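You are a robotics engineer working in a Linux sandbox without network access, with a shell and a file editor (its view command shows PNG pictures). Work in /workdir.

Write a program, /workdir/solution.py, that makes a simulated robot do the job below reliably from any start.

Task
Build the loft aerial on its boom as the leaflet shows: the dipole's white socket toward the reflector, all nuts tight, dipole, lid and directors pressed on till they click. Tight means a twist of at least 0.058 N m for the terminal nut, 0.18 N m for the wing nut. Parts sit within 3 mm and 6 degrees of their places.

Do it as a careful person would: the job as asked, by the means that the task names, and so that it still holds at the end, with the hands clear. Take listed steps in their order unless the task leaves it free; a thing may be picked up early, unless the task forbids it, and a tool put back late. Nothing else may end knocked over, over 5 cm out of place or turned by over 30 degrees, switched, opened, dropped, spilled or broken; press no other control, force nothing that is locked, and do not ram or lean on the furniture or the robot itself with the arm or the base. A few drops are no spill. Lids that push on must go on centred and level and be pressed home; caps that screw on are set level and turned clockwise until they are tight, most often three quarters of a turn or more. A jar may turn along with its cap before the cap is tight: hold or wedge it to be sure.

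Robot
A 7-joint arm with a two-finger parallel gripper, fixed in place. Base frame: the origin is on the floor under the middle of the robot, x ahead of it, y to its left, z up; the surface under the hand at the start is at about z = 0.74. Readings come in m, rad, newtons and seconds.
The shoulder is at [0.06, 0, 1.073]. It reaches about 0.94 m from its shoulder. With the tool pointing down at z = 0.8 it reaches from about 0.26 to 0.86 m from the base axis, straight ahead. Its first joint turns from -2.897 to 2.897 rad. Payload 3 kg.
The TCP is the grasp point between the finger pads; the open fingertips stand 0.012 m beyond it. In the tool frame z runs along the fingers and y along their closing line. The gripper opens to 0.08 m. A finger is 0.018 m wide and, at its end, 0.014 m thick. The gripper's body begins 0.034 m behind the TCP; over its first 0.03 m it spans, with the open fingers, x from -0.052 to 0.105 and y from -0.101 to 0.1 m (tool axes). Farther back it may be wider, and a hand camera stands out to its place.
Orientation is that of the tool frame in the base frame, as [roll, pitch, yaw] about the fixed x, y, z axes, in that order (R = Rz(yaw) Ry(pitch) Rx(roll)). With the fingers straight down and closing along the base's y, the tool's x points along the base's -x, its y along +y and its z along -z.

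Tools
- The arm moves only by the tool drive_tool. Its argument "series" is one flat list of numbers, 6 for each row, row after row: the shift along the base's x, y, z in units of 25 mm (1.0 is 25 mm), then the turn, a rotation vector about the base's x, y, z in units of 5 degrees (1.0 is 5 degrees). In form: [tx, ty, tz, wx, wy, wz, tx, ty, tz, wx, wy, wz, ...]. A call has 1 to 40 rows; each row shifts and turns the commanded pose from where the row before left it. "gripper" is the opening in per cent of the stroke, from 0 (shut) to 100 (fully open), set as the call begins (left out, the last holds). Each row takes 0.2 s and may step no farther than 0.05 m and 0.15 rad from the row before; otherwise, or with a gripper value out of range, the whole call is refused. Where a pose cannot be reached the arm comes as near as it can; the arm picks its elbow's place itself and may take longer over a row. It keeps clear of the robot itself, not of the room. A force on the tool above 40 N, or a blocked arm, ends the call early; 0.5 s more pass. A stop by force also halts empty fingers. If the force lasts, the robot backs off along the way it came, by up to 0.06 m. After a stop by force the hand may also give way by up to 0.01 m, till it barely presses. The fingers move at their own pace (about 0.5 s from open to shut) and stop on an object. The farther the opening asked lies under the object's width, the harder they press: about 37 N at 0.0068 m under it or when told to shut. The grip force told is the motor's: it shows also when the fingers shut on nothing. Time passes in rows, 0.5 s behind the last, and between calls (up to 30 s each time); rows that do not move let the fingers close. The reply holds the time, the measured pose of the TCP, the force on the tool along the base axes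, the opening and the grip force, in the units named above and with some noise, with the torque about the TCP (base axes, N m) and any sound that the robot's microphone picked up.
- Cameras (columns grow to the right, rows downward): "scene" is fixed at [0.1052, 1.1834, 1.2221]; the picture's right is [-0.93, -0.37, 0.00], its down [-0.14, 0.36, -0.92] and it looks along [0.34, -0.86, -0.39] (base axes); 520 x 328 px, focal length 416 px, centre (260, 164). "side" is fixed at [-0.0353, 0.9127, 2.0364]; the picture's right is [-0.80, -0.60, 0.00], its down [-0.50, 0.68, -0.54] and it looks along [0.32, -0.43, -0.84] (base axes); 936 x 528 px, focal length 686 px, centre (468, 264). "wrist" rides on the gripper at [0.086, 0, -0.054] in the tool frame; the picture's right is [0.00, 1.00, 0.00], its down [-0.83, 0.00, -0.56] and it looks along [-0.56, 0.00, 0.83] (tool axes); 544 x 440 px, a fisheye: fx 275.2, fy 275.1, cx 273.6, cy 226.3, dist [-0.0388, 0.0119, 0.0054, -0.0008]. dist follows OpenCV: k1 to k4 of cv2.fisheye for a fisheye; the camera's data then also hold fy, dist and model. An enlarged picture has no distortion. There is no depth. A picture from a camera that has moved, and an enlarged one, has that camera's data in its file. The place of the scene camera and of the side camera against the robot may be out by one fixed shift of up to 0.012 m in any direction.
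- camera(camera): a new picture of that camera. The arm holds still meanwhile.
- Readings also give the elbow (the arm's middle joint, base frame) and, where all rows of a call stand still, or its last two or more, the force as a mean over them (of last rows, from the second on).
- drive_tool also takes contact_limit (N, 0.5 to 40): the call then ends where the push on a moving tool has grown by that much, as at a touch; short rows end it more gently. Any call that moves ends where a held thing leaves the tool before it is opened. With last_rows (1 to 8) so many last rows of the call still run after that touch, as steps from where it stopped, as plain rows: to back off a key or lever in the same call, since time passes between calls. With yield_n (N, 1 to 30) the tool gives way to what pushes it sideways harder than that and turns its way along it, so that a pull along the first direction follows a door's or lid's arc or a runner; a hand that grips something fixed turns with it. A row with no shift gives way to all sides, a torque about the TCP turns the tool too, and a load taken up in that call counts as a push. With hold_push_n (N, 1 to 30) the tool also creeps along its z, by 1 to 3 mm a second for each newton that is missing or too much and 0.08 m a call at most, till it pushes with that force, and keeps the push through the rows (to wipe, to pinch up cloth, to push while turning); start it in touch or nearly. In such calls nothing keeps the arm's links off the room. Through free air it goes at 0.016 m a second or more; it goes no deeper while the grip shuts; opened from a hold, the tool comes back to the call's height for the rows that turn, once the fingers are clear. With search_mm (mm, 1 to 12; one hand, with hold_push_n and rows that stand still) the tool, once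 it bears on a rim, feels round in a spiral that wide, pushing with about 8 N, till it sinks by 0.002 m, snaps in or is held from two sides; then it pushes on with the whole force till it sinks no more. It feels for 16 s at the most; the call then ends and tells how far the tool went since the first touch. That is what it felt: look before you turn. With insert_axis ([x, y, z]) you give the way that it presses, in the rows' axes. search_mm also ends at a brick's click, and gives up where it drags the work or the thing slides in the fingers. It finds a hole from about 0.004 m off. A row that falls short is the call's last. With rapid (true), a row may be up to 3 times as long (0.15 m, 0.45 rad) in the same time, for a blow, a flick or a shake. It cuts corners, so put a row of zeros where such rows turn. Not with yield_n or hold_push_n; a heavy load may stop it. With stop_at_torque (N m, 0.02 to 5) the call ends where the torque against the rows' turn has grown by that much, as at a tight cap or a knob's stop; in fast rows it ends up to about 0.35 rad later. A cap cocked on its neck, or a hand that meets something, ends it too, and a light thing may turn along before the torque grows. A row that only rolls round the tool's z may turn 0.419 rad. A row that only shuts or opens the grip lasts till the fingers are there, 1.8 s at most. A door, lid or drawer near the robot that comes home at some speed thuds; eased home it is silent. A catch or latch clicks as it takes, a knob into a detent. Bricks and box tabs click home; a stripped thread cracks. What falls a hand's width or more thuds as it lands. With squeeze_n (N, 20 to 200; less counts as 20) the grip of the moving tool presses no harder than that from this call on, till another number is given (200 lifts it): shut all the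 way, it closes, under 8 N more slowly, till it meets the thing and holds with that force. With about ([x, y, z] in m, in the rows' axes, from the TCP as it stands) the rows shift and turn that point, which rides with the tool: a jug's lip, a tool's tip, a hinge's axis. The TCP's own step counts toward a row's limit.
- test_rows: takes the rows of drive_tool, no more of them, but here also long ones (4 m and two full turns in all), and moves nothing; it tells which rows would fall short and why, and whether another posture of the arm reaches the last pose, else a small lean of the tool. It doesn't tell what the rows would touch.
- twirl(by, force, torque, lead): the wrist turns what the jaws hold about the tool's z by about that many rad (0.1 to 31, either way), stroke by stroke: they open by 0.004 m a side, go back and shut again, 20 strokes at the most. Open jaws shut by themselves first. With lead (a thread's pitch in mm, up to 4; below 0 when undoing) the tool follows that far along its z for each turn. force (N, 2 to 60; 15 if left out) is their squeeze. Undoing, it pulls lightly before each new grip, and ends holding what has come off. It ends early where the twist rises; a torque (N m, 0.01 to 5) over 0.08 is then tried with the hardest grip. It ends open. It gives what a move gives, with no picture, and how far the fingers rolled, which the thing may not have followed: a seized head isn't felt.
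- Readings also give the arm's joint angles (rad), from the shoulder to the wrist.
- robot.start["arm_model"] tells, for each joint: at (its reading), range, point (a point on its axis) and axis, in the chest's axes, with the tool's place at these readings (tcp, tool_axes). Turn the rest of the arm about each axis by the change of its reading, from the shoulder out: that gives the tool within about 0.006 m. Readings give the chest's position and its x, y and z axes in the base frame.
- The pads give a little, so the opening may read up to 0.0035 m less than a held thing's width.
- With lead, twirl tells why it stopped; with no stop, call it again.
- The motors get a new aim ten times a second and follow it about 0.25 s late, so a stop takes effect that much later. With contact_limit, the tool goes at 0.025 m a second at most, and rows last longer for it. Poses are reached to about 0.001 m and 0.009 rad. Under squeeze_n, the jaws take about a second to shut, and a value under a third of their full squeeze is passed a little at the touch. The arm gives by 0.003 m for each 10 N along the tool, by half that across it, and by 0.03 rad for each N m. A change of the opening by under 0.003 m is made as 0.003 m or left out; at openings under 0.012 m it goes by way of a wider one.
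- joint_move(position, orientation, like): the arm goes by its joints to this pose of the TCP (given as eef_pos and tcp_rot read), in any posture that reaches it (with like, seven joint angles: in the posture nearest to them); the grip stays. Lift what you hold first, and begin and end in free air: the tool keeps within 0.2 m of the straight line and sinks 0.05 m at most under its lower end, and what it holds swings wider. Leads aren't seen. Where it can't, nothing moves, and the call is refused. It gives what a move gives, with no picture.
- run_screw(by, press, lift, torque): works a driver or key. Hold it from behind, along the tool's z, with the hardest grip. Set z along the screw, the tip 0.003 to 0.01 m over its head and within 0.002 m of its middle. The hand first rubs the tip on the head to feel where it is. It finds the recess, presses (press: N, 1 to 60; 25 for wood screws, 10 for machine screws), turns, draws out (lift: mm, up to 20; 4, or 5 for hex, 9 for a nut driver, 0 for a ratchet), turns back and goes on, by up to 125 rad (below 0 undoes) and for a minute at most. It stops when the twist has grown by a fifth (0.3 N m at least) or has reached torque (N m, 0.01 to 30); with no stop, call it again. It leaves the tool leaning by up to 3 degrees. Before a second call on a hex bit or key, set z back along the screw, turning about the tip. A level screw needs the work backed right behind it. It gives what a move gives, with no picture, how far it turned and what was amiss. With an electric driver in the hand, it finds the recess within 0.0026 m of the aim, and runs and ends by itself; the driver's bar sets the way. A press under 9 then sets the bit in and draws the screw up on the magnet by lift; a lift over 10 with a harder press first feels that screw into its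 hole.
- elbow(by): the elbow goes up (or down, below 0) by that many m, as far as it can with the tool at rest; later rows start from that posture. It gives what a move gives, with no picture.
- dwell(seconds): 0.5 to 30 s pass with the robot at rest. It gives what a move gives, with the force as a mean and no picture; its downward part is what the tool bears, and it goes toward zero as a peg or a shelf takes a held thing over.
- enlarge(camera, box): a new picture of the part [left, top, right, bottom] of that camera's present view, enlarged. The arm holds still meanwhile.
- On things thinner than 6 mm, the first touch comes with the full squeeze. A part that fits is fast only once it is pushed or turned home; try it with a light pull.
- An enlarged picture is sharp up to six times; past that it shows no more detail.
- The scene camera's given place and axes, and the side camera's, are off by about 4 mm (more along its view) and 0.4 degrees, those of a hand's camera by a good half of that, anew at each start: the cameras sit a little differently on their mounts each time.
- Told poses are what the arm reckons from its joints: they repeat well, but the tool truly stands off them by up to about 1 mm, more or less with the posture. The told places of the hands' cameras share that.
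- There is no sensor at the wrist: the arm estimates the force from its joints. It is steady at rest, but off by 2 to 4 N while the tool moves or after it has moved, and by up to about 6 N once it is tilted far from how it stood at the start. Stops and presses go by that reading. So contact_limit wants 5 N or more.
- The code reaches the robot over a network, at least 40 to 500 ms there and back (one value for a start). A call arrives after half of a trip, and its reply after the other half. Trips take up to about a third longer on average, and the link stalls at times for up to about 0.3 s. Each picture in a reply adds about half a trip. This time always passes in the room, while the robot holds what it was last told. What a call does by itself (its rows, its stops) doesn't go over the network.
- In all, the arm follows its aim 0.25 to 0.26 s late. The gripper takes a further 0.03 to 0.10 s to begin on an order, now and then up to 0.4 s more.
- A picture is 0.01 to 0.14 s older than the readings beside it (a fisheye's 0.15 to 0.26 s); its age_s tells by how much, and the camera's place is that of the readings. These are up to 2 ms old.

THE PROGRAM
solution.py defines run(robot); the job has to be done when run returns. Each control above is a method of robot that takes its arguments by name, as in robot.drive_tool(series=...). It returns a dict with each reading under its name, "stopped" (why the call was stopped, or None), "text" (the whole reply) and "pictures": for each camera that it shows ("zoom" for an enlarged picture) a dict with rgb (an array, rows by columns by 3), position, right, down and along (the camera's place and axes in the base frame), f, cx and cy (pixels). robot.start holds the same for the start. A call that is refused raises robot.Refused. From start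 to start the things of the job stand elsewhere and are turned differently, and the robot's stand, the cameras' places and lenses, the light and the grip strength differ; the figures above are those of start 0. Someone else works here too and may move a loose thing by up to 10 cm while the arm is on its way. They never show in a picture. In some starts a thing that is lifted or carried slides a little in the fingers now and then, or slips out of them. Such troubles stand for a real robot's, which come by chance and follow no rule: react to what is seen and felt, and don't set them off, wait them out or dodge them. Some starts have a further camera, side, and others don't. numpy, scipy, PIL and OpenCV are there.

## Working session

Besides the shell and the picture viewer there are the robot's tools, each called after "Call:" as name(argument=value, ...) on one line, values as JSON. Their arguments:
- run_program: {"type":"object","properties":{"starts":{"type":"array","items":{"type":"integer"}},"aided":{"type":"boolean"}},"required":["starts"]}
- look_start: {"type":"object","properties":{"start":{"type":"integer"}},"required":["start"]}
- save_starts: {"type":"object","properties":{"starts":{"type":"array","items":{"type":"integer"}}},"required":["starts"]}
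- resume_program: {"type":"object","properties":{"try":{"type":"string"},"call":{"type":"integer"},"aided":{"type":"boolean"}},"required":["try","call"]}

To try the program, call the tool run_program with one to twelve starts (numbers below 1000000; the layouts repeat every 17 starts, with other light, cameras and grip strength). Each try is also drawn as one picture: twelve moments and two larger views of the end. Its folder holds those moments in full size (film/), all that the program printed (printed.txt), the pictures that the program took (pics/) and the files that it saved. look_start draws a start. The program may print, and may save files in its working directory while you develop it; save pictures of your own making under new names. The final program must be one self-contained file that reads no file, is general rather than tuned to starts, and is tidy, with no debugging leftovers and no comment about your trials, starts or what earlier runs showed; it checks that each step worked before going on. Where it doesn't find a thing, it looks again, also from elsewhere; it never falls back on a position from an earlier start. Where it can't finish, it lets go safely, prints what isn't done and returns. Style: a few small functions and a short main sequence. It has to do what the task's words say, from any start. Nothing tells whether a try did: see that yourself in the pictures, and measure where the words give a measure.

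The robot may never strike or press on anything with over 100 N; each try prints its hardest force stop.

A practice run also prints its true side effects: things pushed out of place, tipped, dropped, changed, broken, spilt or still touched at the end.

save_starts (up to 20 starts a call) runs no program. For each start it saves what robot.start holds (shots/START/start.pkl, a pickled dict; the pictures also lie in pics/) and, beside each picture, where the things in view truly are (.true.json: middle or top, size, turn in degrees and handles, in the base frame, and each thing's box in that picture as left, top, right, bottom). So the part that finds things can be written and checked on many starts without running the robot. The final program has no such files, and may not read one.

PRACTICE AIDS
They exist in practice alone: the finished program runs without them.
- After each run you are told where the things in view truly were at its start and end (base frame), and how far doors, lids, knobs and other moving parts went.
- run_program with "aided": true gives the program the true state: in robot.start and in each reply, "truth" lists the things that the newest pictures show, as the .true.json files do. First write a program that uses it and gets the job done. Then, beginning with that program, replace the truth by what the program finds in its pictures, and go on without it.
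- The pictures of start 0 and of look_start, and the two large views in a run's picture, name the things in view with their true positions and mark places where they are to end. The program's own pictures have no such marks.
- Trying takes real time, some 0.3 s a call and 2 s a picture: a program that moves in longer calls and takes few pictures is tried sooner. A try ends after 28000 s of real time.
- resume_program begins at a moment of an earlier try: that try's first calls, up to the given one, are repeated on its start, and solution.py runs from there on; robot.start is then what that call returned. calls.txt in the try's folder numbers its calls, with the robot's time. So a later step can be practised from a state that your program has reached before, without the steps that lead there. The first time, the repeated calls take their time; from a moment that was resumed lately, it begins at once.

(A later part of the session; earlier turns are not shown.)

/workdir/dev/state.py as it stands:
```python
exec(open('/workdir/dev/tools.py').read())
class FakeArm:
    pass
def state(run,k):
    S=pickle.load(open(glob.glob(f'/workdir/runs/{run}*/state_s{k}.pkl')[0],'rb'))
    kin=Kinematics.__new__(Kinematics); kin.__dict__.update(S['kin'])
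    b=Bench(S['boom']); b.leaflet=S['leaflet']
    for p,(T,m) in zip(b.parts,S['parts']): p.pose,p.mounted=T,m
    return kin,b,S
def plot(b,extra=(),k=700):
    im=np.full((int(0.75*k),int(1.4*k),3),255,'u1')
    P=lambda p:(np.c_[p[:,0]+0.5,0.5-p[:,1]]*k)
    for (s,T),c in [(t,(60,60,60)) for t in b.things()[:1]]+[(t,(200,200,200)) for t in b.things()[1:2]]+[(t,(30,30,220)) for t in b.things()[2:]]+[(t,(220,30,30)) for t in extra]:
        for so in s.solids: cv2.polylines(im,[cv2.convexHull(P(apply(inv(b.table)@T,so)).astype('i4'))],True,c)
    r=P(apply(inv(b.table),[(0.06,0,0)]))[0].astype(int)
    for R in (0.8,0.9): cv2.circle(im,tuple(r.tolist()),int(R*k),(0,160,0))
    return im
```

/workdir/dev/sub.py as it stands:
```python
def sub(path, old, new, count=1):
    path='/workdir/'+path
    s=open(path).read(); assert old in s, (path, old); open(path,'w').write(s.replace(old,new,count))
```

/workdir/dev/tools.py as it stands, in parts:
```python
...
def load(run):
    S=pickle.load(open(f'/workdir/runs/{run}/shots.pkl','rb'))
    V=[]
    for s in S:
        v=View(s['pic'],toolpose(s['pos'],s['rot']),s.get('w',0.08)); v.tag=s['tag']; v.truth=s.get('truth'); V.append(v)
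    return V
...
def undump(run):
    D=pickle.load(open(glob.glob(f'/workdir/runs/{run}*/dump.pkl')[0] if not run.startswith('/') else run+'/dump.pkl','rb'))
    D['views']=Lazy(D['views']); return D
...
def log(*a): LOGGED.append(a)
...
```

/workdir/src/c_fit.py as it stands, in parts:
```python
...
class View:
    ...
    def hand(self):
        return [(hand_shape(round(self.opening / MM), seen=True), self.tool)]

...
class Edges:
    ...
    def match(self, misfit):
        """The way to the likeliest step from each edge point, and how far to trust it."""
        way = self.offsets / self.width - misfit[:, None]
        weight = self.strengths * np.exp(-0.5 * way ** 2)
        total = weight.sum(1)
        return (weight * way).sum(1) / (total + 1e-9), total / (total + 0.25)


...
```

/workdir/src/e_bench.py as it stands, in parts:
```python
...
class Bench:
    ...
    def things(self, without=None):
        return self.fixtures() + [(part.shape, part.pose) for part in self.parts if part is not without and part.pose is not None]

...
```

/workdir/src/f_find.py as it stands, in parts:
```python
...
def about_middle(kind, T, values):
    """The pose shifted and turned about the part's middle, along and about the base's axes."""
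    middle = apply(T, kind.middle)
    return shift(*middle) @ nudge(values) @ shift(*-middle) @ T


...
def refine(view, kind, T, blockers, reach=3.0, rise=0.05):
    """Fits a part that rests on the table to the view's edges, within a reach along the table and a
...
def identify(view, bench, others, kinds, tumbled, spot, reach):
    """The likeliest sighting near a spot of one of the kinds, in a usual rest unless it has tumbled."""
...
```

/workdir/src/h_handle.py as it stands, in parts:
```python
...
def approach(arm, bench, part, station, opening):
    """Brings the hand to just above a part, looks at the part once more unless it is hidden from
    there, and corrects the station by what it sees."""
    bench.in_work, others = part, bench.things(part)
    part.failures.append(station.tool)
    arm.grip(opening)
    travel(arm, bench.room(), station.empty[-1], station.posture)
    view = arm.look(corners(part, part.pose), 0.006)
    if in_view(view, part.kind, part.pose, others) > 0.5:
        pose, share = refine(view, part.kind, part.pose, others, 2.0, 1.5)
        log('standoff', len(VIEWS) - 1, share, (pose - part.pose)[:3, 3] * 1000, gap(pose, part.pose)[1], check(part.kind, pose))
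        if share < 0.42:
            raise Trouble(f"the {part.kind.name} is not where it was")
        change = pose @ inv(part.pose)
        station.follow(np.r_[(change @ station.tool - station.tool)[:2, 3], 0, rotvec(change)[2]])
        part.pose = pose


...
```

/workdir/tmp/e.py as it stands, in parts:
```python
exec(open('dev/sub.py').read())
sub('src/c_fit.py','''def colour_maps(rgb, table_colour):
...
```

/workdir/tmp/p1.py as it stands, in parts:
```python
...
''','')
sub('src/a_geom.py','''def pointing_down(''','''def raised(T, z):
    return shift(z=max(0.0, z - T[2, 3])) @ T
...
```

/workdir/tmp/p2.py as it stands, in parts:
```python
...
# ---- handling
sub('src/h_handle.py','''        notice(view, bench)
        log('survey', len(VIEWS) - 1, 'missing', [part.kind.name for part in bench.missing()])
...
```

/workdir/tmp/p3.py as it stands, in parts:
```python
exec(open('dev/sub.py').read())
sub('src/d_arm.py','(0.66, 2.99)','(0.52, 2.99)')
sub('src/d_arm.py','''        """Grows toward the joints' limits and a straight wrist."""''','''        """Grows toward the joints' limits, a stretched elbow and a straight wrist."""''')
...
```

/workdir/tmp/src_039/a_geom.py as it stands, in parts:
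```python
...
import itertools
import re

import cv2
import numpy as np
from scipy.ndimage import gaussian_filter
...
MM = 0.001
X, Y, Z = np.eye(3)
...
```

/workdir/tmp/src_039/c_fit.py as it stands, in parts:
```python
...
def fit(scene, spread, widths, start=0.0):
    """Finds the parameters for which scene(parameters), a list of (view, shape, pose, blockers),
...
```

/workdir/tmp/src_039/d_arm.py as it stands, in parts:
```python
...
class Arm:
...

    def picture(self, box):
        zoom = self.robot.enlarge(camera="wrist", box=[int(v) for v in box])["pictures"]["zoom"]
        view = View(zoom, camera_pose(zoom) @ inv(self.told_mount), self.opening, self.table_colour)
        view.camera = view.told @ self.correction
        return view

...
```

View /workdir/tmp/m.png

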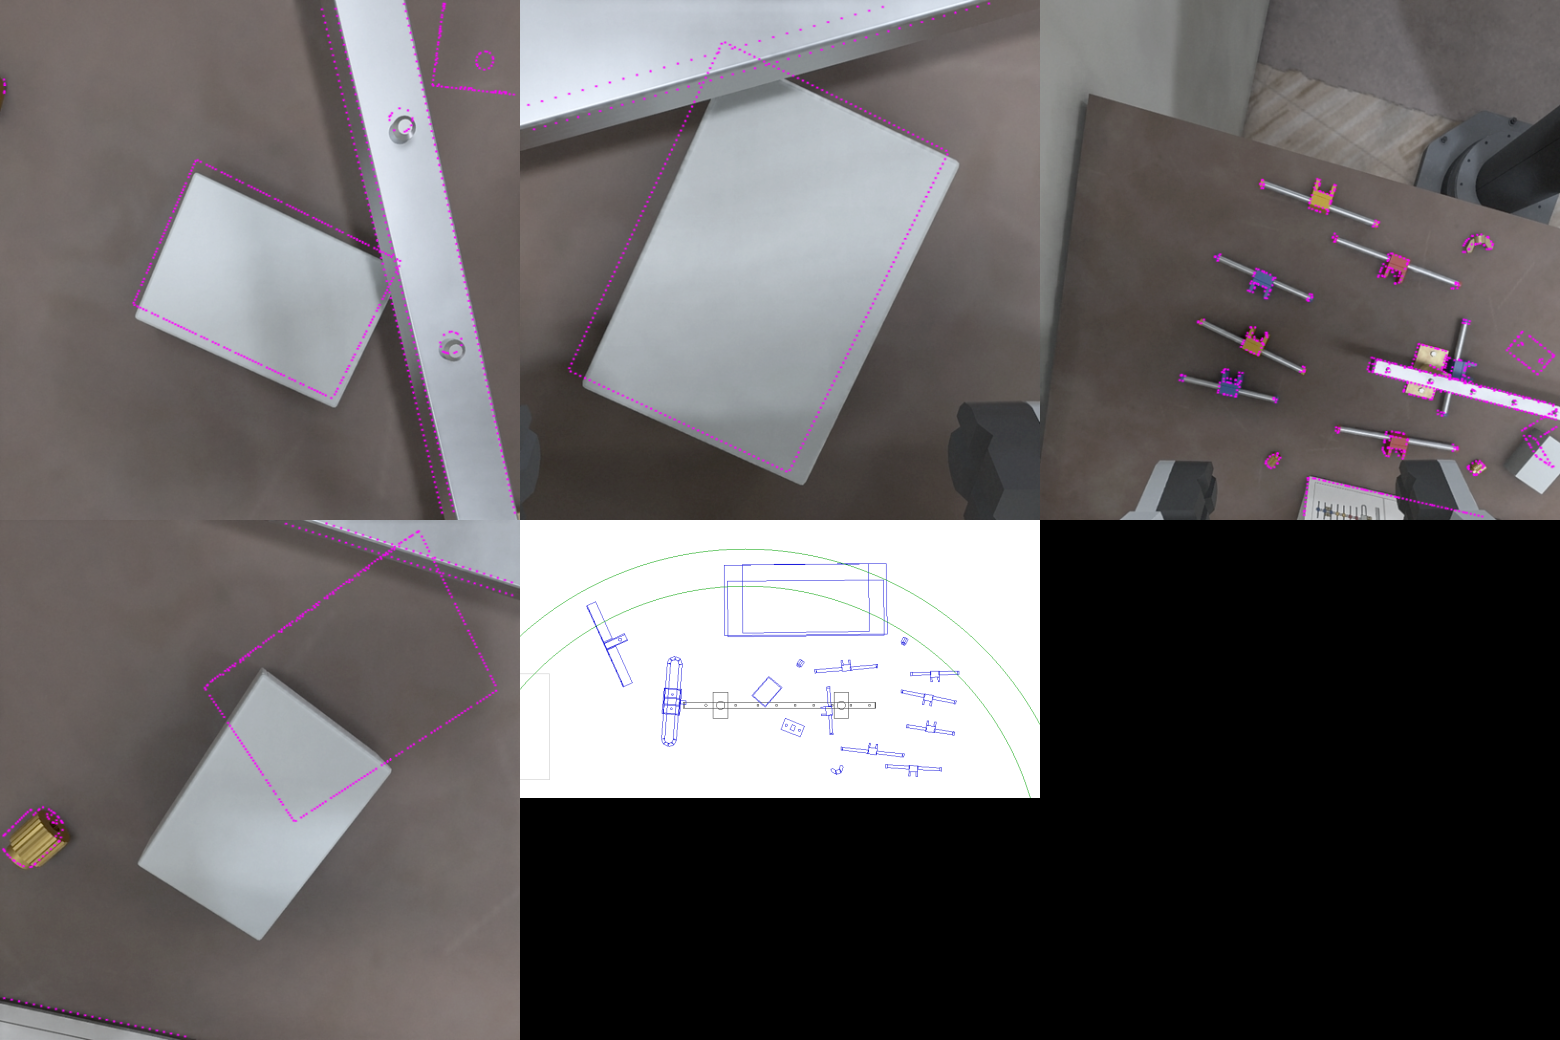

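```bash
cd /workdir; cat > tmp/a.py <<'EOF'
exec(open('/workdir/dev/state.py').read())
D=undump('039_start262'); V=D['views']
for st,k,il,i in ((2,2,44,45),(2,2,52,53),(3,3,56,57),(3,3,60,61),(0,6,22,23)):
    kin,b,S=state('039_start262',st)
    part=b.parts[k]; others=b.things(part)
    f=identify(V[il],b,others,(part.kind,),[],part.middle,0.02)
    for reach,rise in ((2,1.5),(4,1.5),(6,1.5),(4,3),(6,3)):
        def pose(values): return about_middle(part.kind, f.pose, np.r_[values[:3], 0, 0, values[3]])
        values, share = fit(lambda at: [(V[i], part.shape, pose(at), V[i].hand() + others)],(reach * MM, reach * MM, rise * MM, 0.1), np.geomspace(reach / 2, 0.35, 4))
        print(i,part.kind.name,reach,rise,round(share,2),(values*1000).round(1))
EOF
python3 tmp/a.py; cat > tmp/b.py <<'EOF'
import glob,re,numpy as np
rows=[]
for d in sorted(glob.glob('/workdir/runs/03[4-9]_*')):
    for l in open(d+'/log.txt'):
        m=re.match(r'standoff (\d+) (\S+) (\[.*?\]) \S+ \[true d (\[.*?\])',l)
        if m:
            e=np.hypot(*eval(m[4])[:2]); rows.append((float(m[2]),e,d[-12:],m[1]))
a=np.array([r[:2] for r in rows]); print(len(a))
for lo,hi in ((0,.42),(.42,.55),(.55,.65),(.65,.75),(.75,.85),(.85,1.01)):
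    s=a[(a[:,0]>=lo)&(a[:,0]<hi)]; print(lo,hi,len(s),np.percentile(s[:,1],[50,90,99]).round(1), (s[:,1]>2.8).sum())
EOF
python3 tmp/b.py
```

```text
45 dipole 2 1.5 0.66 [-0.3  1.8  1.1 -7.9]
45 dipole 4 1.5 0.91 [ 1.3 -2.5  1.6 -6.6]
45 dipole 6 1.5 0.91 [ 1.3 -2.5  1.5 -7. ]
45 dipole 4 3 0.92 [ 1.2 -2.3  1.9 -5.8]
45 dipole 6 3 0.9 [ 1.2 -2.3  1.8 -6.6]
53 dipole 2 1.5 0.61 [ 2.3 -1.4  1.3  1.4]
53 dipole 4 1.5 0.87 [ 0.9  2.2  2.2 -5.9]
53 dipole 6 1.5 0.87 [ 0.9  2.2  2.2 -6.4]
53 dipole 4 3 0.88 [ 1.   2.   2.5 -5.5]
53 dipole 6 3 0.88 [ 1.   2.   2.4 -5.7]
57 matching board 2 1.5 0.52 [-1.7  3.7  1.9  4.3]
57 matching board 4 1.5 1.0 [-3.4 -2.1  2.   4.3]
57 matching board 6 1.5 1.0 [-3.4 -2.1  2.   4.4]
57 matching board 4 3 1.0 [-3.3 -2.   2.1  4.5]
57 matching board 6 3 1.0 [-3.3 -2.1  2.1  4.4]
61 matching board 2 1.5 1.0 [-1.5 -0.2  0.   2.3]
61 matching board 4 1.5 1.0 [-1.5 -0.2  0.   2.5]
61 matching board 6 1.5 1.0 [-1.5 -0.2  0.   2.5]
61 matching board 4 3 1.0 [-1.5 -0.3  0.1  2.4]
61 matching board 6 3 1.0 [-1.5 -0.3  0.1  2.5]
23 lid 2 1.5 0.59 [ 0.1  0.2  0.9 -4.1]
23 lid 4 1.5 0.97 [ 2.9  0.5  0.8 -4.7]
23 lid 6 1.5 0.97 [ 2.9  0.5  0.8 -4.7]
23 lid 4 3 0.97 [ 2.9  0.5  0.9 -4.7]
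23 lid 6 3 0.97 [ 2.9  0.5  0.8 -4.7]
1344
0 0.42 57 [  7.9  89.2 276.8] 45
0.42 0.55 9 [3.5 6.4 8.7] 5
0.55 0.65 11 [1.8 2.3 2.8] 1
0.65 0.75 48 [ 1.5  7.7 20.2] 9
0.75 0.85 153 [1.3 2.5 3.3] 5
0.85 1.01 1066 [1.2 2.2 3.4] 37
```

```bash
cd /workdir; cat > tmp/b.py <<'EOF'
import glob,re,numpy as np
out=[]
for d in sorted(glob.glob('/workdir/runs/03[4-9]_*')):
    L=open(d+'/log.txt').read().split('\n'); lat=[];E=[];C=[];Lo=[];Z=[]
    for a,l in zip(L,L[1:]):
        m=re.match(r"   > (\S+) drive_tool \{'series': 1\}",l); n=re.match(r"   > (\S+) ",a)
        if m and n: lat.append(float(m[1])-float(n[1])-0.7)
        m=re.match(r'standoff (\d+) (\S+) (\[.*?\]) \S+ \[true d (\[.*?\])',l)
        if m and float(m[2])>.8: E.append(eval(m[4])[:2]); C.append(np.hypot(*eval(m[3])[:2]))
        m=re.match(r'locate .* True .*\[true d (\[.*?\])',l)
        if m: Lo.append(eval(m[1])[:2])
        m=re.match(r'seat (\S+) (\[.*?\])',l)
        if m: Z.append(eval(m[2]))
    if len(E)>8 and len(Z)>5:
        E=np.array(E);Lo=np.array(Lo);Z=np.array(Z)
        f=lambda E:np.median(np.linalg.norm(E-np.median(E,0),axis=1))
        out.append((round(np.percentile(lat,25),2),d[-12:],'standoff %.2f'%f(E),'locate %.2f'%f(Lo),'corr %.2f'%np.median(C),'seat z',np.median(Z[:,2]).round(1),Z.std(0).round(1)))
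for o in sorted(out,key=lambda o:o[:2]): print(*o)
EOF
python3 tmp/b.py
```

```text
0.0 034_start227 standoff 0.76 locate 1.40 corr 1.35 seat z -1.3 [0.4 0.5 0.5]
0.0 034_start233 standoff 1.21 locate 1.08 corr 1.54 seat z -1.4 [0.7 0.5 0.5]
0.0 034_start234 standoff 1.12 locate 1.38 corr 1.34 seat z -1.4 [0.5 0.8 1.1]
0.0 037_start242 standoff 0.60 locate 0.51 corr 0.70 seat z -1.4 [0.6 0.5 0.8]
0.0 039_start265 standoff 0.71 locate 1.10 corr 1.18 seat z -1.4 [0.5 0.6 0.7]
0.0 039_start267 standoff 0.92 locate 0.76 corr 1.15 seat z -1.2 [0.9 1.  0.4]
0.0 039_start271 standoff 0.63 locate 0.92 corr 1.04 seat z -1.0 [0.6 0.7 0.5]
0.0 039_start272 standoff 1.04 locate 0.93 corr 1.39 seat z -1.7 [0.7 0.6 0.5]
0.0 039_start273 standoff 0.88 locate 0.78 corr 1.17 seat z -1.8 [0.5 0.7 0.7]
0.1 034_start229 standoff 0.90 locate 0.61 corr 1.05 seat z -1.5 [0.5 0.3 0.7]
0.1 037_start241 standoff 1.04 locate 0.91 corr 1.01 seat z -1.2 [0.4 0.7 0.5]
0.1 037_start243 standoff 0.60 locate 0.63 corr 1.03 seat z -1.3 [0.5 0.2 0.6]
0.1 037_start245 standoff 0.92 locate 0.76 corr 1.01 seat z -1.5 [0.5 0.3 0.5]
0.1 037_start246 standoff 1.09 locate 0.99 corr 1.11 seat z -0.8 [0.6 0.4 0.3]
0.1 037_start249 standoff 0.99 locate 1.15 corr 1.26 seat z -1.2 [0.9 0.4 0.7]
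0.1 037_start251 standoff 1.57 locate 2.21 corr 1.36 seat z -1.0 [0.4 0.6 0.7]
0.1 039_start257 standoff 0.60 locate 0.70 corr 0.83 seat z -1.3 [0.3 0.2 0.7]
0.1 039_start258 standoff 0.85 locate 1.17 corr 1.14 seat z -0.9 [0.5 0.5 0.6]
0.1 039_start259 standoff 0.76 locate 0.90 corr 0.85 seat z -0.8 [0.4 0.5 0.3]
0.1 039_start262 standoff 0.93 locate 1.14 corr 1.30 seat z -1.5 [0.6 0.4 0.5]
0.1 039_start266 standoff 0.88 locate 0.50 corr 0.91 seat z -1.3 [0.5 0.3 0.6]
0.15 034_start225 standoff 1.04 locate 0.84 corr 0.99 seat z -1.5 [0.3 0.4 0.6]
0.2 037_start247 standoff 0.76 locate 0.64 corr 0.68 seat z -1.6 [0.3 0.4 0.5]
0.2 039_start260 standoff 0.82 locate 0.57 corr 0.82 seat z -1.0 [0.4 0.4 0.6]
0.3 034_start230 standoff 0.89 locate 0.93 corr 1.40 seat z -1.1 [0.7 0.4 0.6]
0.3 034_start231 standoff 0.98 locate 1.10 corr 1.02 seat z -1.6 [0.4 0.4 0.6]
0.3 034_start232 standoff 1.22 locate 1.00 corr 1.40 seat z -1.4 [0.4 0.2 0.6]
0.3 037_start244 standoff 0.67 locate 0.58 corr 0.81 seat z -0.8 [0.6 0.5 0.4]
0.3 037_start250 standoff 1.00 locate 0.84 corr 1.25 seat z -1.4 [0.5 0.5 0.5]
0.3 039_start270 standoff 0.91 locate 1.02 corr 1.09 seat z -2.0 [0.4 0.3 0.5]
0.4 034_start226 standoff 0.98 locate 0.73 corr 1.08 seat z -1.1 [0.4 0.4 0.5]
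```

```bash
cd /workdir; for v in 45 53 57 61; do grep -B4 -A4 "^standoff $v " runs/039_start262/log.txt | cut -c1-120; echo; done; cat > tmp/a.py <<'EOF'
exec(open('/workdir/dev/state.py').read())
D=undump('039_start262'); V=D['views']
for i in (57,61): print(V[i].eye,V[i].tool[:3,3],V[i].f)
EOF
python3 tmp/a.py; ls runs/039_start262/pics | head -5; python3 -c "
import json,glob
for f in sorted(glob.glob('/workdir/runs/039_start262/pics/*.json'))[:3]: print(json.load(open(f)))"
```

```text
MOUNT dipole hold 0 margin 0.007 q7 -1.5134
   > 666.6 drive_tool {'series': 4, 'gripper': 100.0} p [0.1581, 0.5435, 0.9645] F [0.0, -0.1, 0.3] Tz 0.16 w 0.0799 0.1
   > 673.6 drive_tool {'series': 32} p [0.1635, 0.4979, 0.8196] F [1.4, 0.5, -1.0] Tz 0.05 w 0.0799 0.0  ['stops so far:
   > 674.4 drive_tool {'series': 1} p [0.1636, 0.4971, 0.7967] F [1.0, 0.5, 0.3] Tz 0.1 w 0.0799 0.1  ['stops so far: 4,
standoff 45 0.6567 [-0.2917, 1.7909, 0.0] 0.4507 [true d [-1.5, 2.9, 0.4] tilt 0 yaw 111.0 vs 110.9]
   > 676.4 drive_tool {'series': 2, 'contact_limit': 8} p [0.1629, 0.4996, 0.7732] F [1.4, 0.6, -0.4] Tz 0.06 w 0.0799 0
   > 677.9 drive_tool {'series': 2, 'contact_limit': 12} p [0.1642, 0.499, 0.7977] F [1.4, 0.7, -1.3] Tz -0.03 w 0.0799 
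TROUBLE the fingers were stopped short of the dipole
   > 680.1 drive_tool {'series': 2, 'contact_limit': 15} p [0.1638, 0.4994, 0.8372] F [0.3, 0.8, -2.0] Tz 0.12 w 0.0799 

MOUNT dipole hold 0 margin 0.007 q7 1.4966
   > 724.9 drive_tool {'series': 4, 'gripper': 100.0} p [0.0496, 0.447, 0.932] F [1.0, 1.8, 1.5] Tz -0.16 w 0.0799 0.1  
   > 730.5 drive_tool {'series': 25} p [0.1643, 0.4964, 0.8198] F [-0.5, 0.4, -0.3] Tz 0.14 w 0.0799 0.0  ['stops so far
   > 731.3 drive_tool {'series': 1} p [0.1638, 0.4957, 0.7976] F [0.4, -0.2, -0.4] Tz 0.17 w 0.0799 0.1  ['stops so far:
standoff 53 0.5964 [2.3297, -1.351, 0.0] 0.0171 [true d [1.5, -1.7, 0.4] tilt 0 yaw 111.0 vs 111.5]
   > 733.5 drive_tool {'series': 2, 'contact_limit': 8} p [0.1663, 0.4946, 0.7624] F [0.0, 1.1, 1.2] Tz 0.18 w 0.0799 0.
   > 734.2 drive_tool {'series': 1, 'contact_limit': 8} p [0.1663, 0.4944, 0.7625] F [-0.1, 1.2, 1.1] Tz 0.17 w 0.0799 0
   > 735.0 drive_tool {'series': 1, 'contact_limit': 8} p [0.1664, 0.4944, 0.7625] F [-0.1, 1.2, 1.2] Tz 0.17 w 0.0799 0
   > 735.8 drive_tool {'series': 1, 'contact_limit': 8} p [0.1655, 0.4951, 0.7626] F [0.5, 0.8, 0.6] Tz 0.16 w 0.0799 0.

   > 779.5 drive_tool {'series': 40} p [0.3262, 0.6216, 0.8708] F [1.9, 0.2, -0.2] Tz 0.03 w 0.0265 0.0  ['stops so far:
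   > 780.3 drive_tool {'series': 1} p [0.3238, 0.6214, 0.8711] F [1.7, 0.6, 0.0] Tz 0.0 w 0.0265 0.1  ['stops so far: 5,
   > 781.7 joint_move {} p [0.3235, 0.6213, 0.8707] F [0.2, 0.6, -2.1] Tz 0.05 w 0.0265 0.1  ['stops so far: 5, the hard
   > 782.9 drive_tool {'series': 3} p [0.3236, 0.6208, 0.791] F [1.1, -0.1, -0.2] Tz -0.1 w 0.0265 0.1  ['stops so far: 
standoff 57 0.5244 [-1.7142, 3.7268, 0.0] 0.2481 [true d [-0.1, 5.6, 0.2] tilt 0 yaw 164.0 vs 164.3]
   > 785.1 drive_tool {'series': 2, 'contact_limit': 8} p [0.3221, 0.6245, 0.7551] F [0.8, -0.6, 0.5] Tz 0.06 w 0.0265 0
   > 785.8 drive_tool {'series': 1, 'contact_limit': 8} p [0.3221, 0.6244, 0.7551] F [0.7, -0.8, 0.5] Tz 0.06 w 0.0265 0
   > 787.4 drive_tool {'series': 4, 'gripper': 0.0, 'squeeze_n': 60} p [0.3221, 0.6244, 0.7551] F [0.7, -0.7, 0.5] Tz 0.
gripped 12.9 14.0 [0.1571, -0.2494, -0.3449]

MOUNT matching board hold 0 margin 0.007 q7 0.0555
   > 837.5 drive_tool {'series': 4, 'gripper': 33.0} p [0.3054, 0.6064, 0.8746] F [0.8, 1.1, -1.2] Tz -0.04 w 0.0258 0.0
   > 839.9 drive_tool {'series': 9} p [0.3225, 0.6207, 0.8698] F [0.9, 1.2, -1.2] Tz 0.25 w 0.0258 0.0  ['stops so far: 
   > 841.1 drive_tool {'series': 2} p [0.3223, 0.6206, 0.7899] F [0.7, 0.6, -0.4] Tz 0.09 w 0.0258 0.0  ['stops so far: 
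standoff 61 1.0 [-1.5083, -0.2417, 0.0] 0.1534 [true d [-0.8, 1.8, 0.2] tilt 0 yaw 165.0 vs 164.8]
   > 843.2 drive_tool {'series': 2, 'contact_limit': 8} p [0.3205, 0.6201, 0.7547] F [1.0, 1.3, 1.2] Tz 0.19 w 0.0258 0.
   > 844.0 drive_tool {'series': 1, 'contact_limit': 8} p [0.3205, 0.6201, 0.7546] F [1.0, 1.4, 1.2] Tz 0.18 w 0.0258 0.
   > 844.8 drive_tool {'series': 1, 'contact_limit': 8} p [0.3211, 0.6209, 0.7558] F [1.0, 0.7, -0.1] Tz 0.14 w 0.0258 0
   > 846.4 drive_tool {'series': 4, 'gripper': 0.0, 'squeeze_n': 60} p [0.3211, 0.6209, 0.7557] F [1.0, 0.8, 0.0] Tz 0.1

[0.345  0.7024 0.8466] [0.3228 0.6211 0.7906] 1073.7
[0.3011 0.5394 0.8452] [0.3223 0.6215 0.7899] 1080.9
000_scene.json
000_scene.png
000_side.json
000_side.png
000_wrist.json
{'position': [-0.416, 0.7192, 1.1079], 'right': [-0.3862, -0.9224, 0.0], 'down': [-0.2389, 0.1, -0.9659], 'along': [0.8909, -0.3731, -0.2589], 'f': 450.6, 'cx': 260.0, 'cy': 164.0, 'age_s': 0.048}
{'position': [0.5796, -0.3093, 1.7109], 'right': [0.9791, 0.2033, 0.0], 'down': [0.1787, -0.8604, -0.4773], 'along': [-0.097, 0.4673, -0.8787], 'f': 535.4, 'cx': 468.0, 'cy': 264.0, 'age_s': 0.034}
{'position': [0.351, 0.2103, 1.1383], 'right': [0.0002, 1.0, 0.0008], 'down': [0.8257, -0.0006, 0.5641], 'along': [0.5641, 0.0005, -0.8257], 'f': 275.2, 'cx': 273.6, 'cy': 226.3, 'fy': 275.1, 'dist': [-0.0388, 0.0119, 0.0054, -0.0008], 'model': 'fisheye', 'age_s': 0.22}
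```

```bash
cd /workdir; python3 - <<'EOF'
exec(open('dev/sub.py').read())
sub('src/h_handle.py','''        pose, share = refine(view, part.kind, part.pose, others, 2.0, 1.5)
''','''        pose, share = max((refine(view, part.kind, part.pose, others, reach, 1.5) for reach in (2.0, 4.5)), key=lambda found: found[1])
''')
sub('src/d_arm.py','''    def picture(self, box):
''','''    def picture(self, box):
        time.sleep(0.3)  # The camera's pictures are late, and the arm has to be at rest in them.
''')
sub('src/a_geom.py','''import re

''','''import re
import time

''')
EOF
for r in 257 265 273; do echo "=== $r"; dev/brief.sh 039_start$r 170 | grep -v "^survey\|   where\|^seat\|   space\|FORGET\|^found" | awk '/STEP 12/&&R==265{exit} {print}' R=$r | grep -B5 -A1 TROUBLE | head -64; done
```

```text
=== 257
locate 27 yellow as yellow True q 0.87 sight 0.99 edges 0.91 moved 1.45 up 0.0 [[0.2, 0.9, 0.1] tilt 90 yaw 60.0 vs 59.6]
locate 28 blue as blue True q 0.66 sight 0.99 edges 0.84 moved 1.10 up 0.0 [[-0.9, 0.3, 0.1] tilt 90 yaw 86.0 vs 85.6]
PREP blue hold rough twist 26.78 margin 0.00 lean -50.0 -50.0 to [-0.14, -0.11] tilt [90.0, 90.0]
standoff 29 0.91 [-0.16, -1.11, 0.0] 0.37 [[-1.1, -0.8, 0.1] tilt 90 yaw 86.0 vs 86.0]
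gripped 0.0 16.84 [0.13, 0.29, -0.10]
TROUBLE the grip on the blue missed
locate 31 blue as blue True q 0.65 sight 0.99 edges 0.87 moved 0.26 up 0.0 [[-0.0, -0.5, 0.1] tilt 90 yaw 121.0 vs 120.6]
PREP blue hold rough twist 22.66 margin 0.00 lean -40.0 -40.0 to [0.43, -0.13] tilt [90.0, 90.0]
standoff 32 0.92 [-0.74, 0.32, 0.0] 0.28 [[-0.8, -0.2, 0.1] tilt 90 yaw 121.0 vs 120.9]
gripped 0.0 14.73 [-0.10, -0.02, 0.12]
TROUBLE the grip on the blue missed
locate 34 blue as blue True q 0.65 sight 0.99 edges 0.90 moved 0.23 up 0.0 [[-0.1, 0.4, 0.1] tilt 90 yaw 116.0 vs 116.1]
PREP blue hold rough twist 23.02 margin 0.00 lean -50.0 -50.0 to [-0.14, -0.11] tilt [90.0, 90.0]
standoff 35 0.92 [-0.71, -0.86, 0.0] 0.25 [[-0.8, -0.4, 0.1] tilt 90 yaw 116.0 vs 116.4]
gripped 0.0 15.36 [0.23, 0.59, -0.40]
TROUBLE the grip on the blue missed
locate 37 blue as blue True q 0.66 sight 0.99 edges 0.88 moved 0.11 up 0.0 [[0.1, 0.2, 0.1] tilt 90 yaw 133.0 vs 124.1]
--
in hand 76 lid 0.96 [0.37, -0.43, -0.85] [-0.16, -0.28, -0.01] [[0.2, -0.2, 0.9] tilt 0 yaw -45.0 vs -44.6] 
==== STEP 7 red t 1418.1
locate 78 red as red True q 0.67 sight 0.99 edges 0.92 moved 0.63 up 0.0 [[-0.4, 1.2, 0.1] tilt 90 yaw 51.0 vs 50.6]
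PREP red hold 2 twist 0.0 margin 0.00 lean 34.0 -52.0 to [0.39, 0.16] tilt [90.0, 0.0]
   by joints [0.54, 1.35, 0.22, 0.53, -0.35, 1.83, -3.35] [0.52, 1.33, 0.20, 0.65, -0.33, 1.73, -3.34]
TROUBLE a move fell short (out of reach)
locate 80 red as red True q 0.75 sight 0.99 edges 0.89 moved 0.42 up 0.0 [[0.4, 1.6, 0.1] tilt 90 yaw 51.0 vs 50.5]
PREP red hold 2 twist 0.0 margin 0.00 lean 34.0 -52.0 to [0.39, 0.16] tilt [90.0, 0.0]
   by joints [0.53, 1.40, 0.33, 0.45, -0.46, 1.88, -3.35] [0.53, 1.35, 0.19, 0.63, -0.32, 1.74, -3.35]
TROUBLE a move fell short (out of reach)
locate 82 red as red True q 0.75 sight 0.99 edges 0.87 moved 0.96 up 0.0 [[0.3, 1.5, 0.1] tilt 90 yaw 51.0 vs 49.8]
--
gripped 23.7 23.8 [0.21, -0.24, 0.30]
down [-0.31, -0.21, 0.00]
locate 84 red as red True q 0.70 sight 0.99 edges 0.90 moved 6.23 up 0.0 [[-0.5, 0.8, 0.1] tilt 90 yaw 50.0 vs 50.4]
PREP red hold 2 twist 0.0 margin 0.00 lean 34.0 -52.0 to [0.39, 0.16] tilt [90.0, 0.0]
standoff 85 0.02 [-0.62, 0.00, 0.0] 0.84 [[-73.1, 1.8, 0.1] tilt 90 yaw 44.0 vs 49.5]
TROUBLE the red is not where it was
locate 87 red as red True q 0.77 sight 0.99 edges 0.83 moved 0.42 up 0.0 [[-0.1, 1.2, 0.1] tilt 90 yaw 44.0 vs 44.3]
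=== 265
locate 30 lid as lid True q 0.78 sight 0.99 edges 0.99 moved 0.77 up 1.0 [[-1.9, -0.7, 0.4] tilt 0 yaw 129.0 vs 128.6]
locate 31 reflector as reflector True q 0.83 sight 0.99 edges 0.76 moved 1.59 up 1.0 [[-0.8, -0.9, 0.4] tilt 0 yaw 115.0 vs 114.4]
MOUNT reflector hold 0 margin 0.00 q7 -2.35
standoff 32 0.87 [0.79, 0.38, 0.0] 0.00 [[-0.0, -0.5, 0.4] tilt 0 yaw 115.0 vs 114.4]
gripped 1.9 2.0 [0.17, 0.21, -0.31]
TROUBLE the reflector did not come up with the hand
locate 34 reflector as reflector True q 0.38 sight 0.99 edges 0.83 moved 0.94 up 1.0 [[-0.8, 0.5, 0.4] tilt 0 yaw 115.0 vs 114.6]
--
==== STEP 1 wing nut t 449.6
locate 38 wing nut as wing nut True q 0.83 sight 0.99 edges 0.89 moved 2.96 up -0.51 [[0.1, 0.2, 0.5] tilt 121 yaw 130.0 vs 130.9]
PREP wing nut hold 1 twist 0.0 margin 0.00 lean 34.0 -51.5 to [0.51, 0.20] tilt [121.0, 0.0]
   by joints [0.49, 1.38, 0.32, 0.49, -0.37, 1.87, -3.20] [0.50, 1.30, 0.18, 0.74, -0.23, 1.69, -3.20]
standoff 39 1.0 [-1.06, -0.78, 0.0] 1.04 [[-0.9, -0.7, 0.5] tilt 121 yaw 130.0 vs 129.9]
TROUBLE the fingers were stopped short of the wing nut
locate 46 wing nut as wing nut True q 0.89 sight 0.99 edges 0.92 moved 2.67 up -0.51 [[0.4, 1.6, 0.5] tilt 121 yaw 130.0 vs 130.7]
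PREP wing nut hold 1 twist 0.0 margin 0.00 lean 34.0 -51.5 to [0.51, 0.20] tilt [121.0, 0.0]
   by joints [0.54, 1.38, 0.14, 0.48, -0.20, 1.86, -3.23] [0.51, 1.31, 0.17, 0.72, -0.22, 1.70, -3.20]
standoff 47 1.0 [-1.26, -1.78, 0.0] 0.51 [[-0.8, -0.2, 0.5] tilt 121 yaw 130.0 vs 130.1]
TROUBLE the fingers were stopped short of the wing nut
locate 54 wing nut as wing nut True q 0.88 sight 0.99 edges 0.95 moved 2.51 up -0.51 [[0.5, 1.7, 0.5] tilt 121 yaw 130.0 vs 130.2]
--
locate 74 tnut as tnut True q 0.88 sight 0.99 edges 0.92 moved 3.17 up 0.0 [[-0.6, 0.2, 0.5] tilt 90 yaw 155.0 vs 154.6]
PREP tnut hold 6 twist 0.0 margin 0.00 lean 34.0 -48.0 to [0.71, 0.10] tilt [90.0, 0.0]
   narrow 0.00 0.92
standoff 75 1.0 [0.14, -0.33, 0.0] 0.22 [[-0.5, -0.2, 0.5] tilt 90 yaw 155.0 vs 154.8]
gripped 12.9 14.0 [0.40, -0.19, -0.31]
TROUBLE there is no clear way for the hand
down [0.90, -0.19, 0.28]
--
in hand 89 red 0.86 [0.42, -0.05, -1.48] [0.07, 0.21, -0.10] [[-2.1, -1.2, 1.4] tilt 0 yaw -45.0 vs -44.9] 
==== STEP 8 red t 1624.7
locate 91 red as red True q 0.60 sight 0.99 edges 0.93 moved 1.87 up 0.0 [[-2.0, -0.1, 0.3] tilt 90 yaw 149.0 vs 149.1]
PREP red hold 2 twist 0.0 margin 0.00 lean 34.0 -52.0 to [0.65, -0.01] tilt [90.0, 0.0]
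standoff 92 0.36 [0.38, -0.01, 0.0] 1.32 [[-1.6, -0.0, 0.3] tilt 90 yaw 149.0 vs 147.7]
TROUBLE the red is not where it was
locate 94 red as red True q 0.54 sight 0.99 edges 0.87 moved 0.68 up 0.0 [[-0.8, -0.1, 0.3] tilt 90 yaw 149.0 vs 149.4]
--
down [0.12, 0.55, 1.75]
locate 106 yellow as yellow True q 0.58 sight 0.99 edges 0.90 moved 0.95 up 1.0 [[-0.4, 0.3, 0.8] tilt 0 yaw 57.0 vs 56.9]
MOUNT yellow hold 1 margin 0.00 q7 0.24
standoff 107 0.95 [-1.37, -0.12, 0.0] 0.19 [[-1.8, 0.2, 0.8] tilt 0 yaw 57.0 vs 56.7]
gripped 19.0 19.8 [0.01, 0.31, -0.01]
TROUBLE the yellow did not come up with the hand
locate 109 yellow as yellow True q 0.59 sight 0.99 edges 0.96 moved 0.78 up 1.0 [[-1.0, 0.6, 0.8] tilt 0 yaw 57.0 vs 56.7]
=== 273
locate 32 reflector as reflector True q 0.89 sight 0.99 edges 0.89 moved 0.42 up 1.0 [[0.6, 0.7, 0.4] tilt 0 yaw 177.0 vs 176.5]
MOUNT reflector hold 0 margin 0.00 q7 0.65
standoff 33 0.92 [0.05, -0.25, 0.0] 0.03 [[0.6, 0.4, 0.4] tilt 0 yaw 177.0 vs 176.6]
gripped 1.8 2.0 [0.12, 0.67, 0.68]
in hand 34 reflector 0.84 [-1.25, 0.11, -1.47] [-0.15, 0.03, 0.11] [[2.1, 1.0, 2.1] tilt 0 yaw -45.0 vs -45.2] 
TROUBLE the reflector does not go over its stud
down [0.12, 0.47, 0.88]
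--
locate 40 wing nut as wing nut True q 0.90 sight 0.99 edges 1.0 moved 1.55 up 0.0 [[1.4, 2.9, 0.3] tilt 90 yaw 52.0 vs 51.9]
PREP wing nut hold 1 twist 0.0 margin 0.00 lean -52.0 34.0 to [0.17, -0.11] tilt [90.0, 0.0]
standoff 41 0.88 [-0.14, -2.81, 0.0] 0.48 [[1.3, 0.2, 0.3] tilt 90 yaw 52.0 vs 52.4]
gripped 32.5 34.2 [0.13, -0.45, 0.35]
   by joints [2.38, 0.46, -0.98, 2.46, -0.38, 0.54, 2.08] [2.49, 0.91, -0.91, 2.43, 0.43, 0.38, 1.60]
TROUBLE the robot refused a move (it found no way there; nothing moved)
down [0.03, -0.15, 0.35]
locate 43 wing nut as wing nut True q 0.90 sight 0.99 edges 0.98 moved 0.56 up 0.0 [[1.6, 1.3, 0.3] tilt 90 yaw 52.0 vs 51.1]
PREP wing nut hold 1 twist 0.0 margin 0.00 lean 34.0 -48.0 to [0.11, -0.11] tilt [90.0, 0.0]
standoff 44 0.39 [0.32, 0.16, 0.0] 1.96 [[1.7, 1.3, 0.3] tilt 90 yaw 52.0 vs 49.1]
TROUBLE the wing nut is not where it was
locate 46 wing nut as wing nut True q 0.85 sight 0.99 edges 0.98 moved 1.00 up 0.0 [[-0.3, 1.0, 0.3] tilt 90 yaw 52.0 vs 51.8]
--
gripped 23.6 23.8 [-0.52, -0.42, -0.21]
down [0.34, -0.56, 0.44]
locate 92 yellow as yellow True q 0.70 sight 0.99 edges 0.87 moved 1.27 up 1.0 [[0.4, 0.4, 0.8] tilt 0 yaw -87.0 vs 93.3]
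MOUNT yellow hold 0 margin 0.00 q7 0.21
standoff 93 0.0 [0.06, -0.17, 0.0] 1.59 [[-22.6, 63.2, 0.8] tilt 0 yaw -88.0 vs 94.8]
TROUBLE the yellow is not where it was
locate 95 yellow as yellow True q 0.67 sight 0.99 edges 0.94 moved 1.63 up 1.0 [[1.6, 0.8, 0.8] tilt 0 yaw -88.0 vs 91.7]
```

```bash
cd /workdir; cat > tmp/b.py <<'EOF'
import glob,re
for d in sorted(glob.glob('/workdir/runs/03[4-79]_*'),key=lambda d:int(d.split('start')[1])%17):
    L=[l for l in open(d+'/log.txt') if not l.startswith('   ')]
    out=[]
    for i,l in enumerate(L):
        if l.startswith('PREP') and 'rough' in l:
            nxt=next((x for x in L[i+1:] if x.startswith(('TROUBLE','PREP','MOUNT'))),'')
            m=re.match(r'PREP (\w+).*twist (\S+) margin (\S+) lean (\S+)',l)
            g=next((x.split()[1:3] for x in L[i+1:i+3] if x.startswith('gripped')),['-','-'])
            out.append(f"{m[1]} tw{float(m[2]):.0f} m{float(m[3])*1000:.0f} l{float(m[4]):.0f} {g[0]}/{g[1][:4]}"+(' !!'+' '.join(nxt.split()[-3:]) if nxt.startswith('TROUBLE') else ''))
    if out: print(int(d.split('start')[1])%17,d[-12:],'; '.join(out)[:330])
EOF
python3 tmp/b.py; grep -A22 "^in hand 34" runs/039_start273/log.txt | cut -c1-210 | sed 's/drive_tool//; s/the commanded pose.*//'
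```

```text
0 039_start272 terminal tw21 m7 l-18 13.0/20.2; red tw7 m7 l-30 19.4/24.1
2 039_start257 terminal tw12 m7 l-30 12.9/16.9; blue tw27 m7 l-50 0.0/16.8 !!blue director missed; blue tw23 m7 l-40 0.0/14.7 !!blue director missed; blue tw23 m7 l-50 0.0/15.3 !!blue director missed; blue tw25 m2 l-50 6.6/16.1
4 039_start259 terminal tw24 m2 l-30 17.9/21.1
5 039_start260 matching tw20 m7 l-18 13.3/36.9
7 039_start262 lid tw33 m7 l-30 49.0/58.8 !!after the stop))
10 039_start265 wing tw46 m7 l-18 31.2/31.6; terminal tw14 m7 l-18 12.9/18.2; blue tw56 m7 l16 -/- !!where it was; blue tw5 m7 l0 -/- !!where it was; blue tw16 m7 l16 -/- !!where it was
11 039_start266 terminal tw25 m7 l-18 19.6/21.2
12 039_start267 wing tw52 m7 l-40 30.6/33.4
15 039_start270 lid tw46 m7 l-50 49.1/65.6
16 039_start271 matching tw24 m2 l-30 13.3/39.4; terminal tw26 m7 l0 20.1/21.6
in hand 34 reflector 0.8405 [-1.2576, 0.1179, -1.4782] [-0.1511, 0.0323, 0.1193] [true d [2.1, 1.0, 2.1] tilt 0 yaw -45.0 vs -45.2] 
seat 0.9805 [-1.2606, -0.2538, -0.4557]
   > 363.8  {'series': 2, 'contact_limit': 8} p [0.1498, 0.6576, 0.9005] F [-1.6, -0.8, -0.3] Tz 0.01 w 0.0018 33.0  
   > 364.6  {'series': 1, 'contact_limit': 8} p [0.1492, 0.6568, 0.9004] F [0.2, -0.3, -0.9] Tz -0.08 w 0.0018 33.2  
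   > 365.3  {'series': 1, 'contact_limit': 8} p [0.1503, 0.6564, 0.9012] F [-1.0, 0.5, -1.1] Tz -0.15 w 0.0018 32.8  
   > 366.1  {'series': 1, 'contact_limit': 8} p [0.1503, 0.6565, 0.9009] F [-1.0, 0.5, -1.1] Tz -0.15 w 0.0018 33.2  
   > 367.2  {'series': 3, 'contact_limit': 8} p [0.1503, 0.6569, 0.8988] F [-0.6, -0.7, 0.6] Tz 0.01 w 0.0018 32.4 stopped in row 2: the force on the tool changed by as much as was asked; the commande
   where [0.059, 0.1481, 41.2055]
   > 368.3  {'series': 15, 'contact_limit': 6} p [0.1503, 0.6569, 0.8988] F [-0.8, -0.5, -0.6] Tz 0.03 w 0.0018 32.9 stopped in row 3: the force on the tool changed by as much as was asked; the comman
   where [0.1333, 0.148, 41.2931]
   > 376.0  {'series': 5, 'hold_push_n': 10, 'search_mm': 3} p [0.1502, 0.6544, 0.8664] F [-0.2, -0.3, -1.1] Tz 0.04 w 0.0018 33.3 stopped in row 5: it sank and bears again, or is held from two sides;
   where [4.6175, -1.5024, 12.4757]
   > 377.1  {'series': 6, 'contact_limit': 6} p [0.1498, 0.6547, 0.8662] F [-0.5, -0.3, 2.0] Tz 0.07 w 0.0018 33.0 stopped in row 3: the force on the tool changed by as much as was asked; the commande
   where [4.1561, -1.5734, 12.3224]
   > 394.3  {'series': 5, 'hold_push_n': 10, 'search_mm': 3} p [0.1497, 0.6545, 0.8659] F [1.2, 2.4, 6.9] Tz 0.18 w 0.0019 33.1  ['the tool went since the first touch: [0.0004, -0.0002, -0.0003]']
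   where [4.3879, -2.2087, 12.2241]
   > 395.6  {'series': 6, 'contact_limit': 6} p [0.1493, 0.654, 0.866] F [0.6, 1.9, 1.1] Tz -0.02 w 0.0018 32.5 stopped in row 4: the force on the tool changed by as much as was asked; the commanded p
   where [4.517, -1.8241, 12.4738]
   > 412.5  {'series': 5, 'hold_push_n': 10, 'search_mm': 3} p [0.1509, 0.6493, 0.8649] F [1.3, 3.5, 9.2] Tz 0.25 w 0.0019 33.0  ['the tool went since the first touch: [0.0012, -0.0042, -0.0011]']
   where [9.6947, -4.5153, 12.3833]
   > 413.7  {'series': 6, 'contact_limit': 6} p [0.1509, 0.6494, 0.8649] F [0.7, 1.8, 2.1] Tz 0.17 w 0.0018 33.2 stopped in row 3: the force on the tool changed by as much as was asked; the commanded 
   where [9.8134, -4.4684, 12.6644]
   > 430.6  {'series': 5, 'hold_push_n': 10, 'search_mm': 3} p [0.1536, 0.6497, 0.8647] F [-1.8, -2.1, 6.8] Tz 0.07 w 0.0019 32.9  ['the tool went since the first touch: [0.0026, 0.0008, -0.0003]']
```

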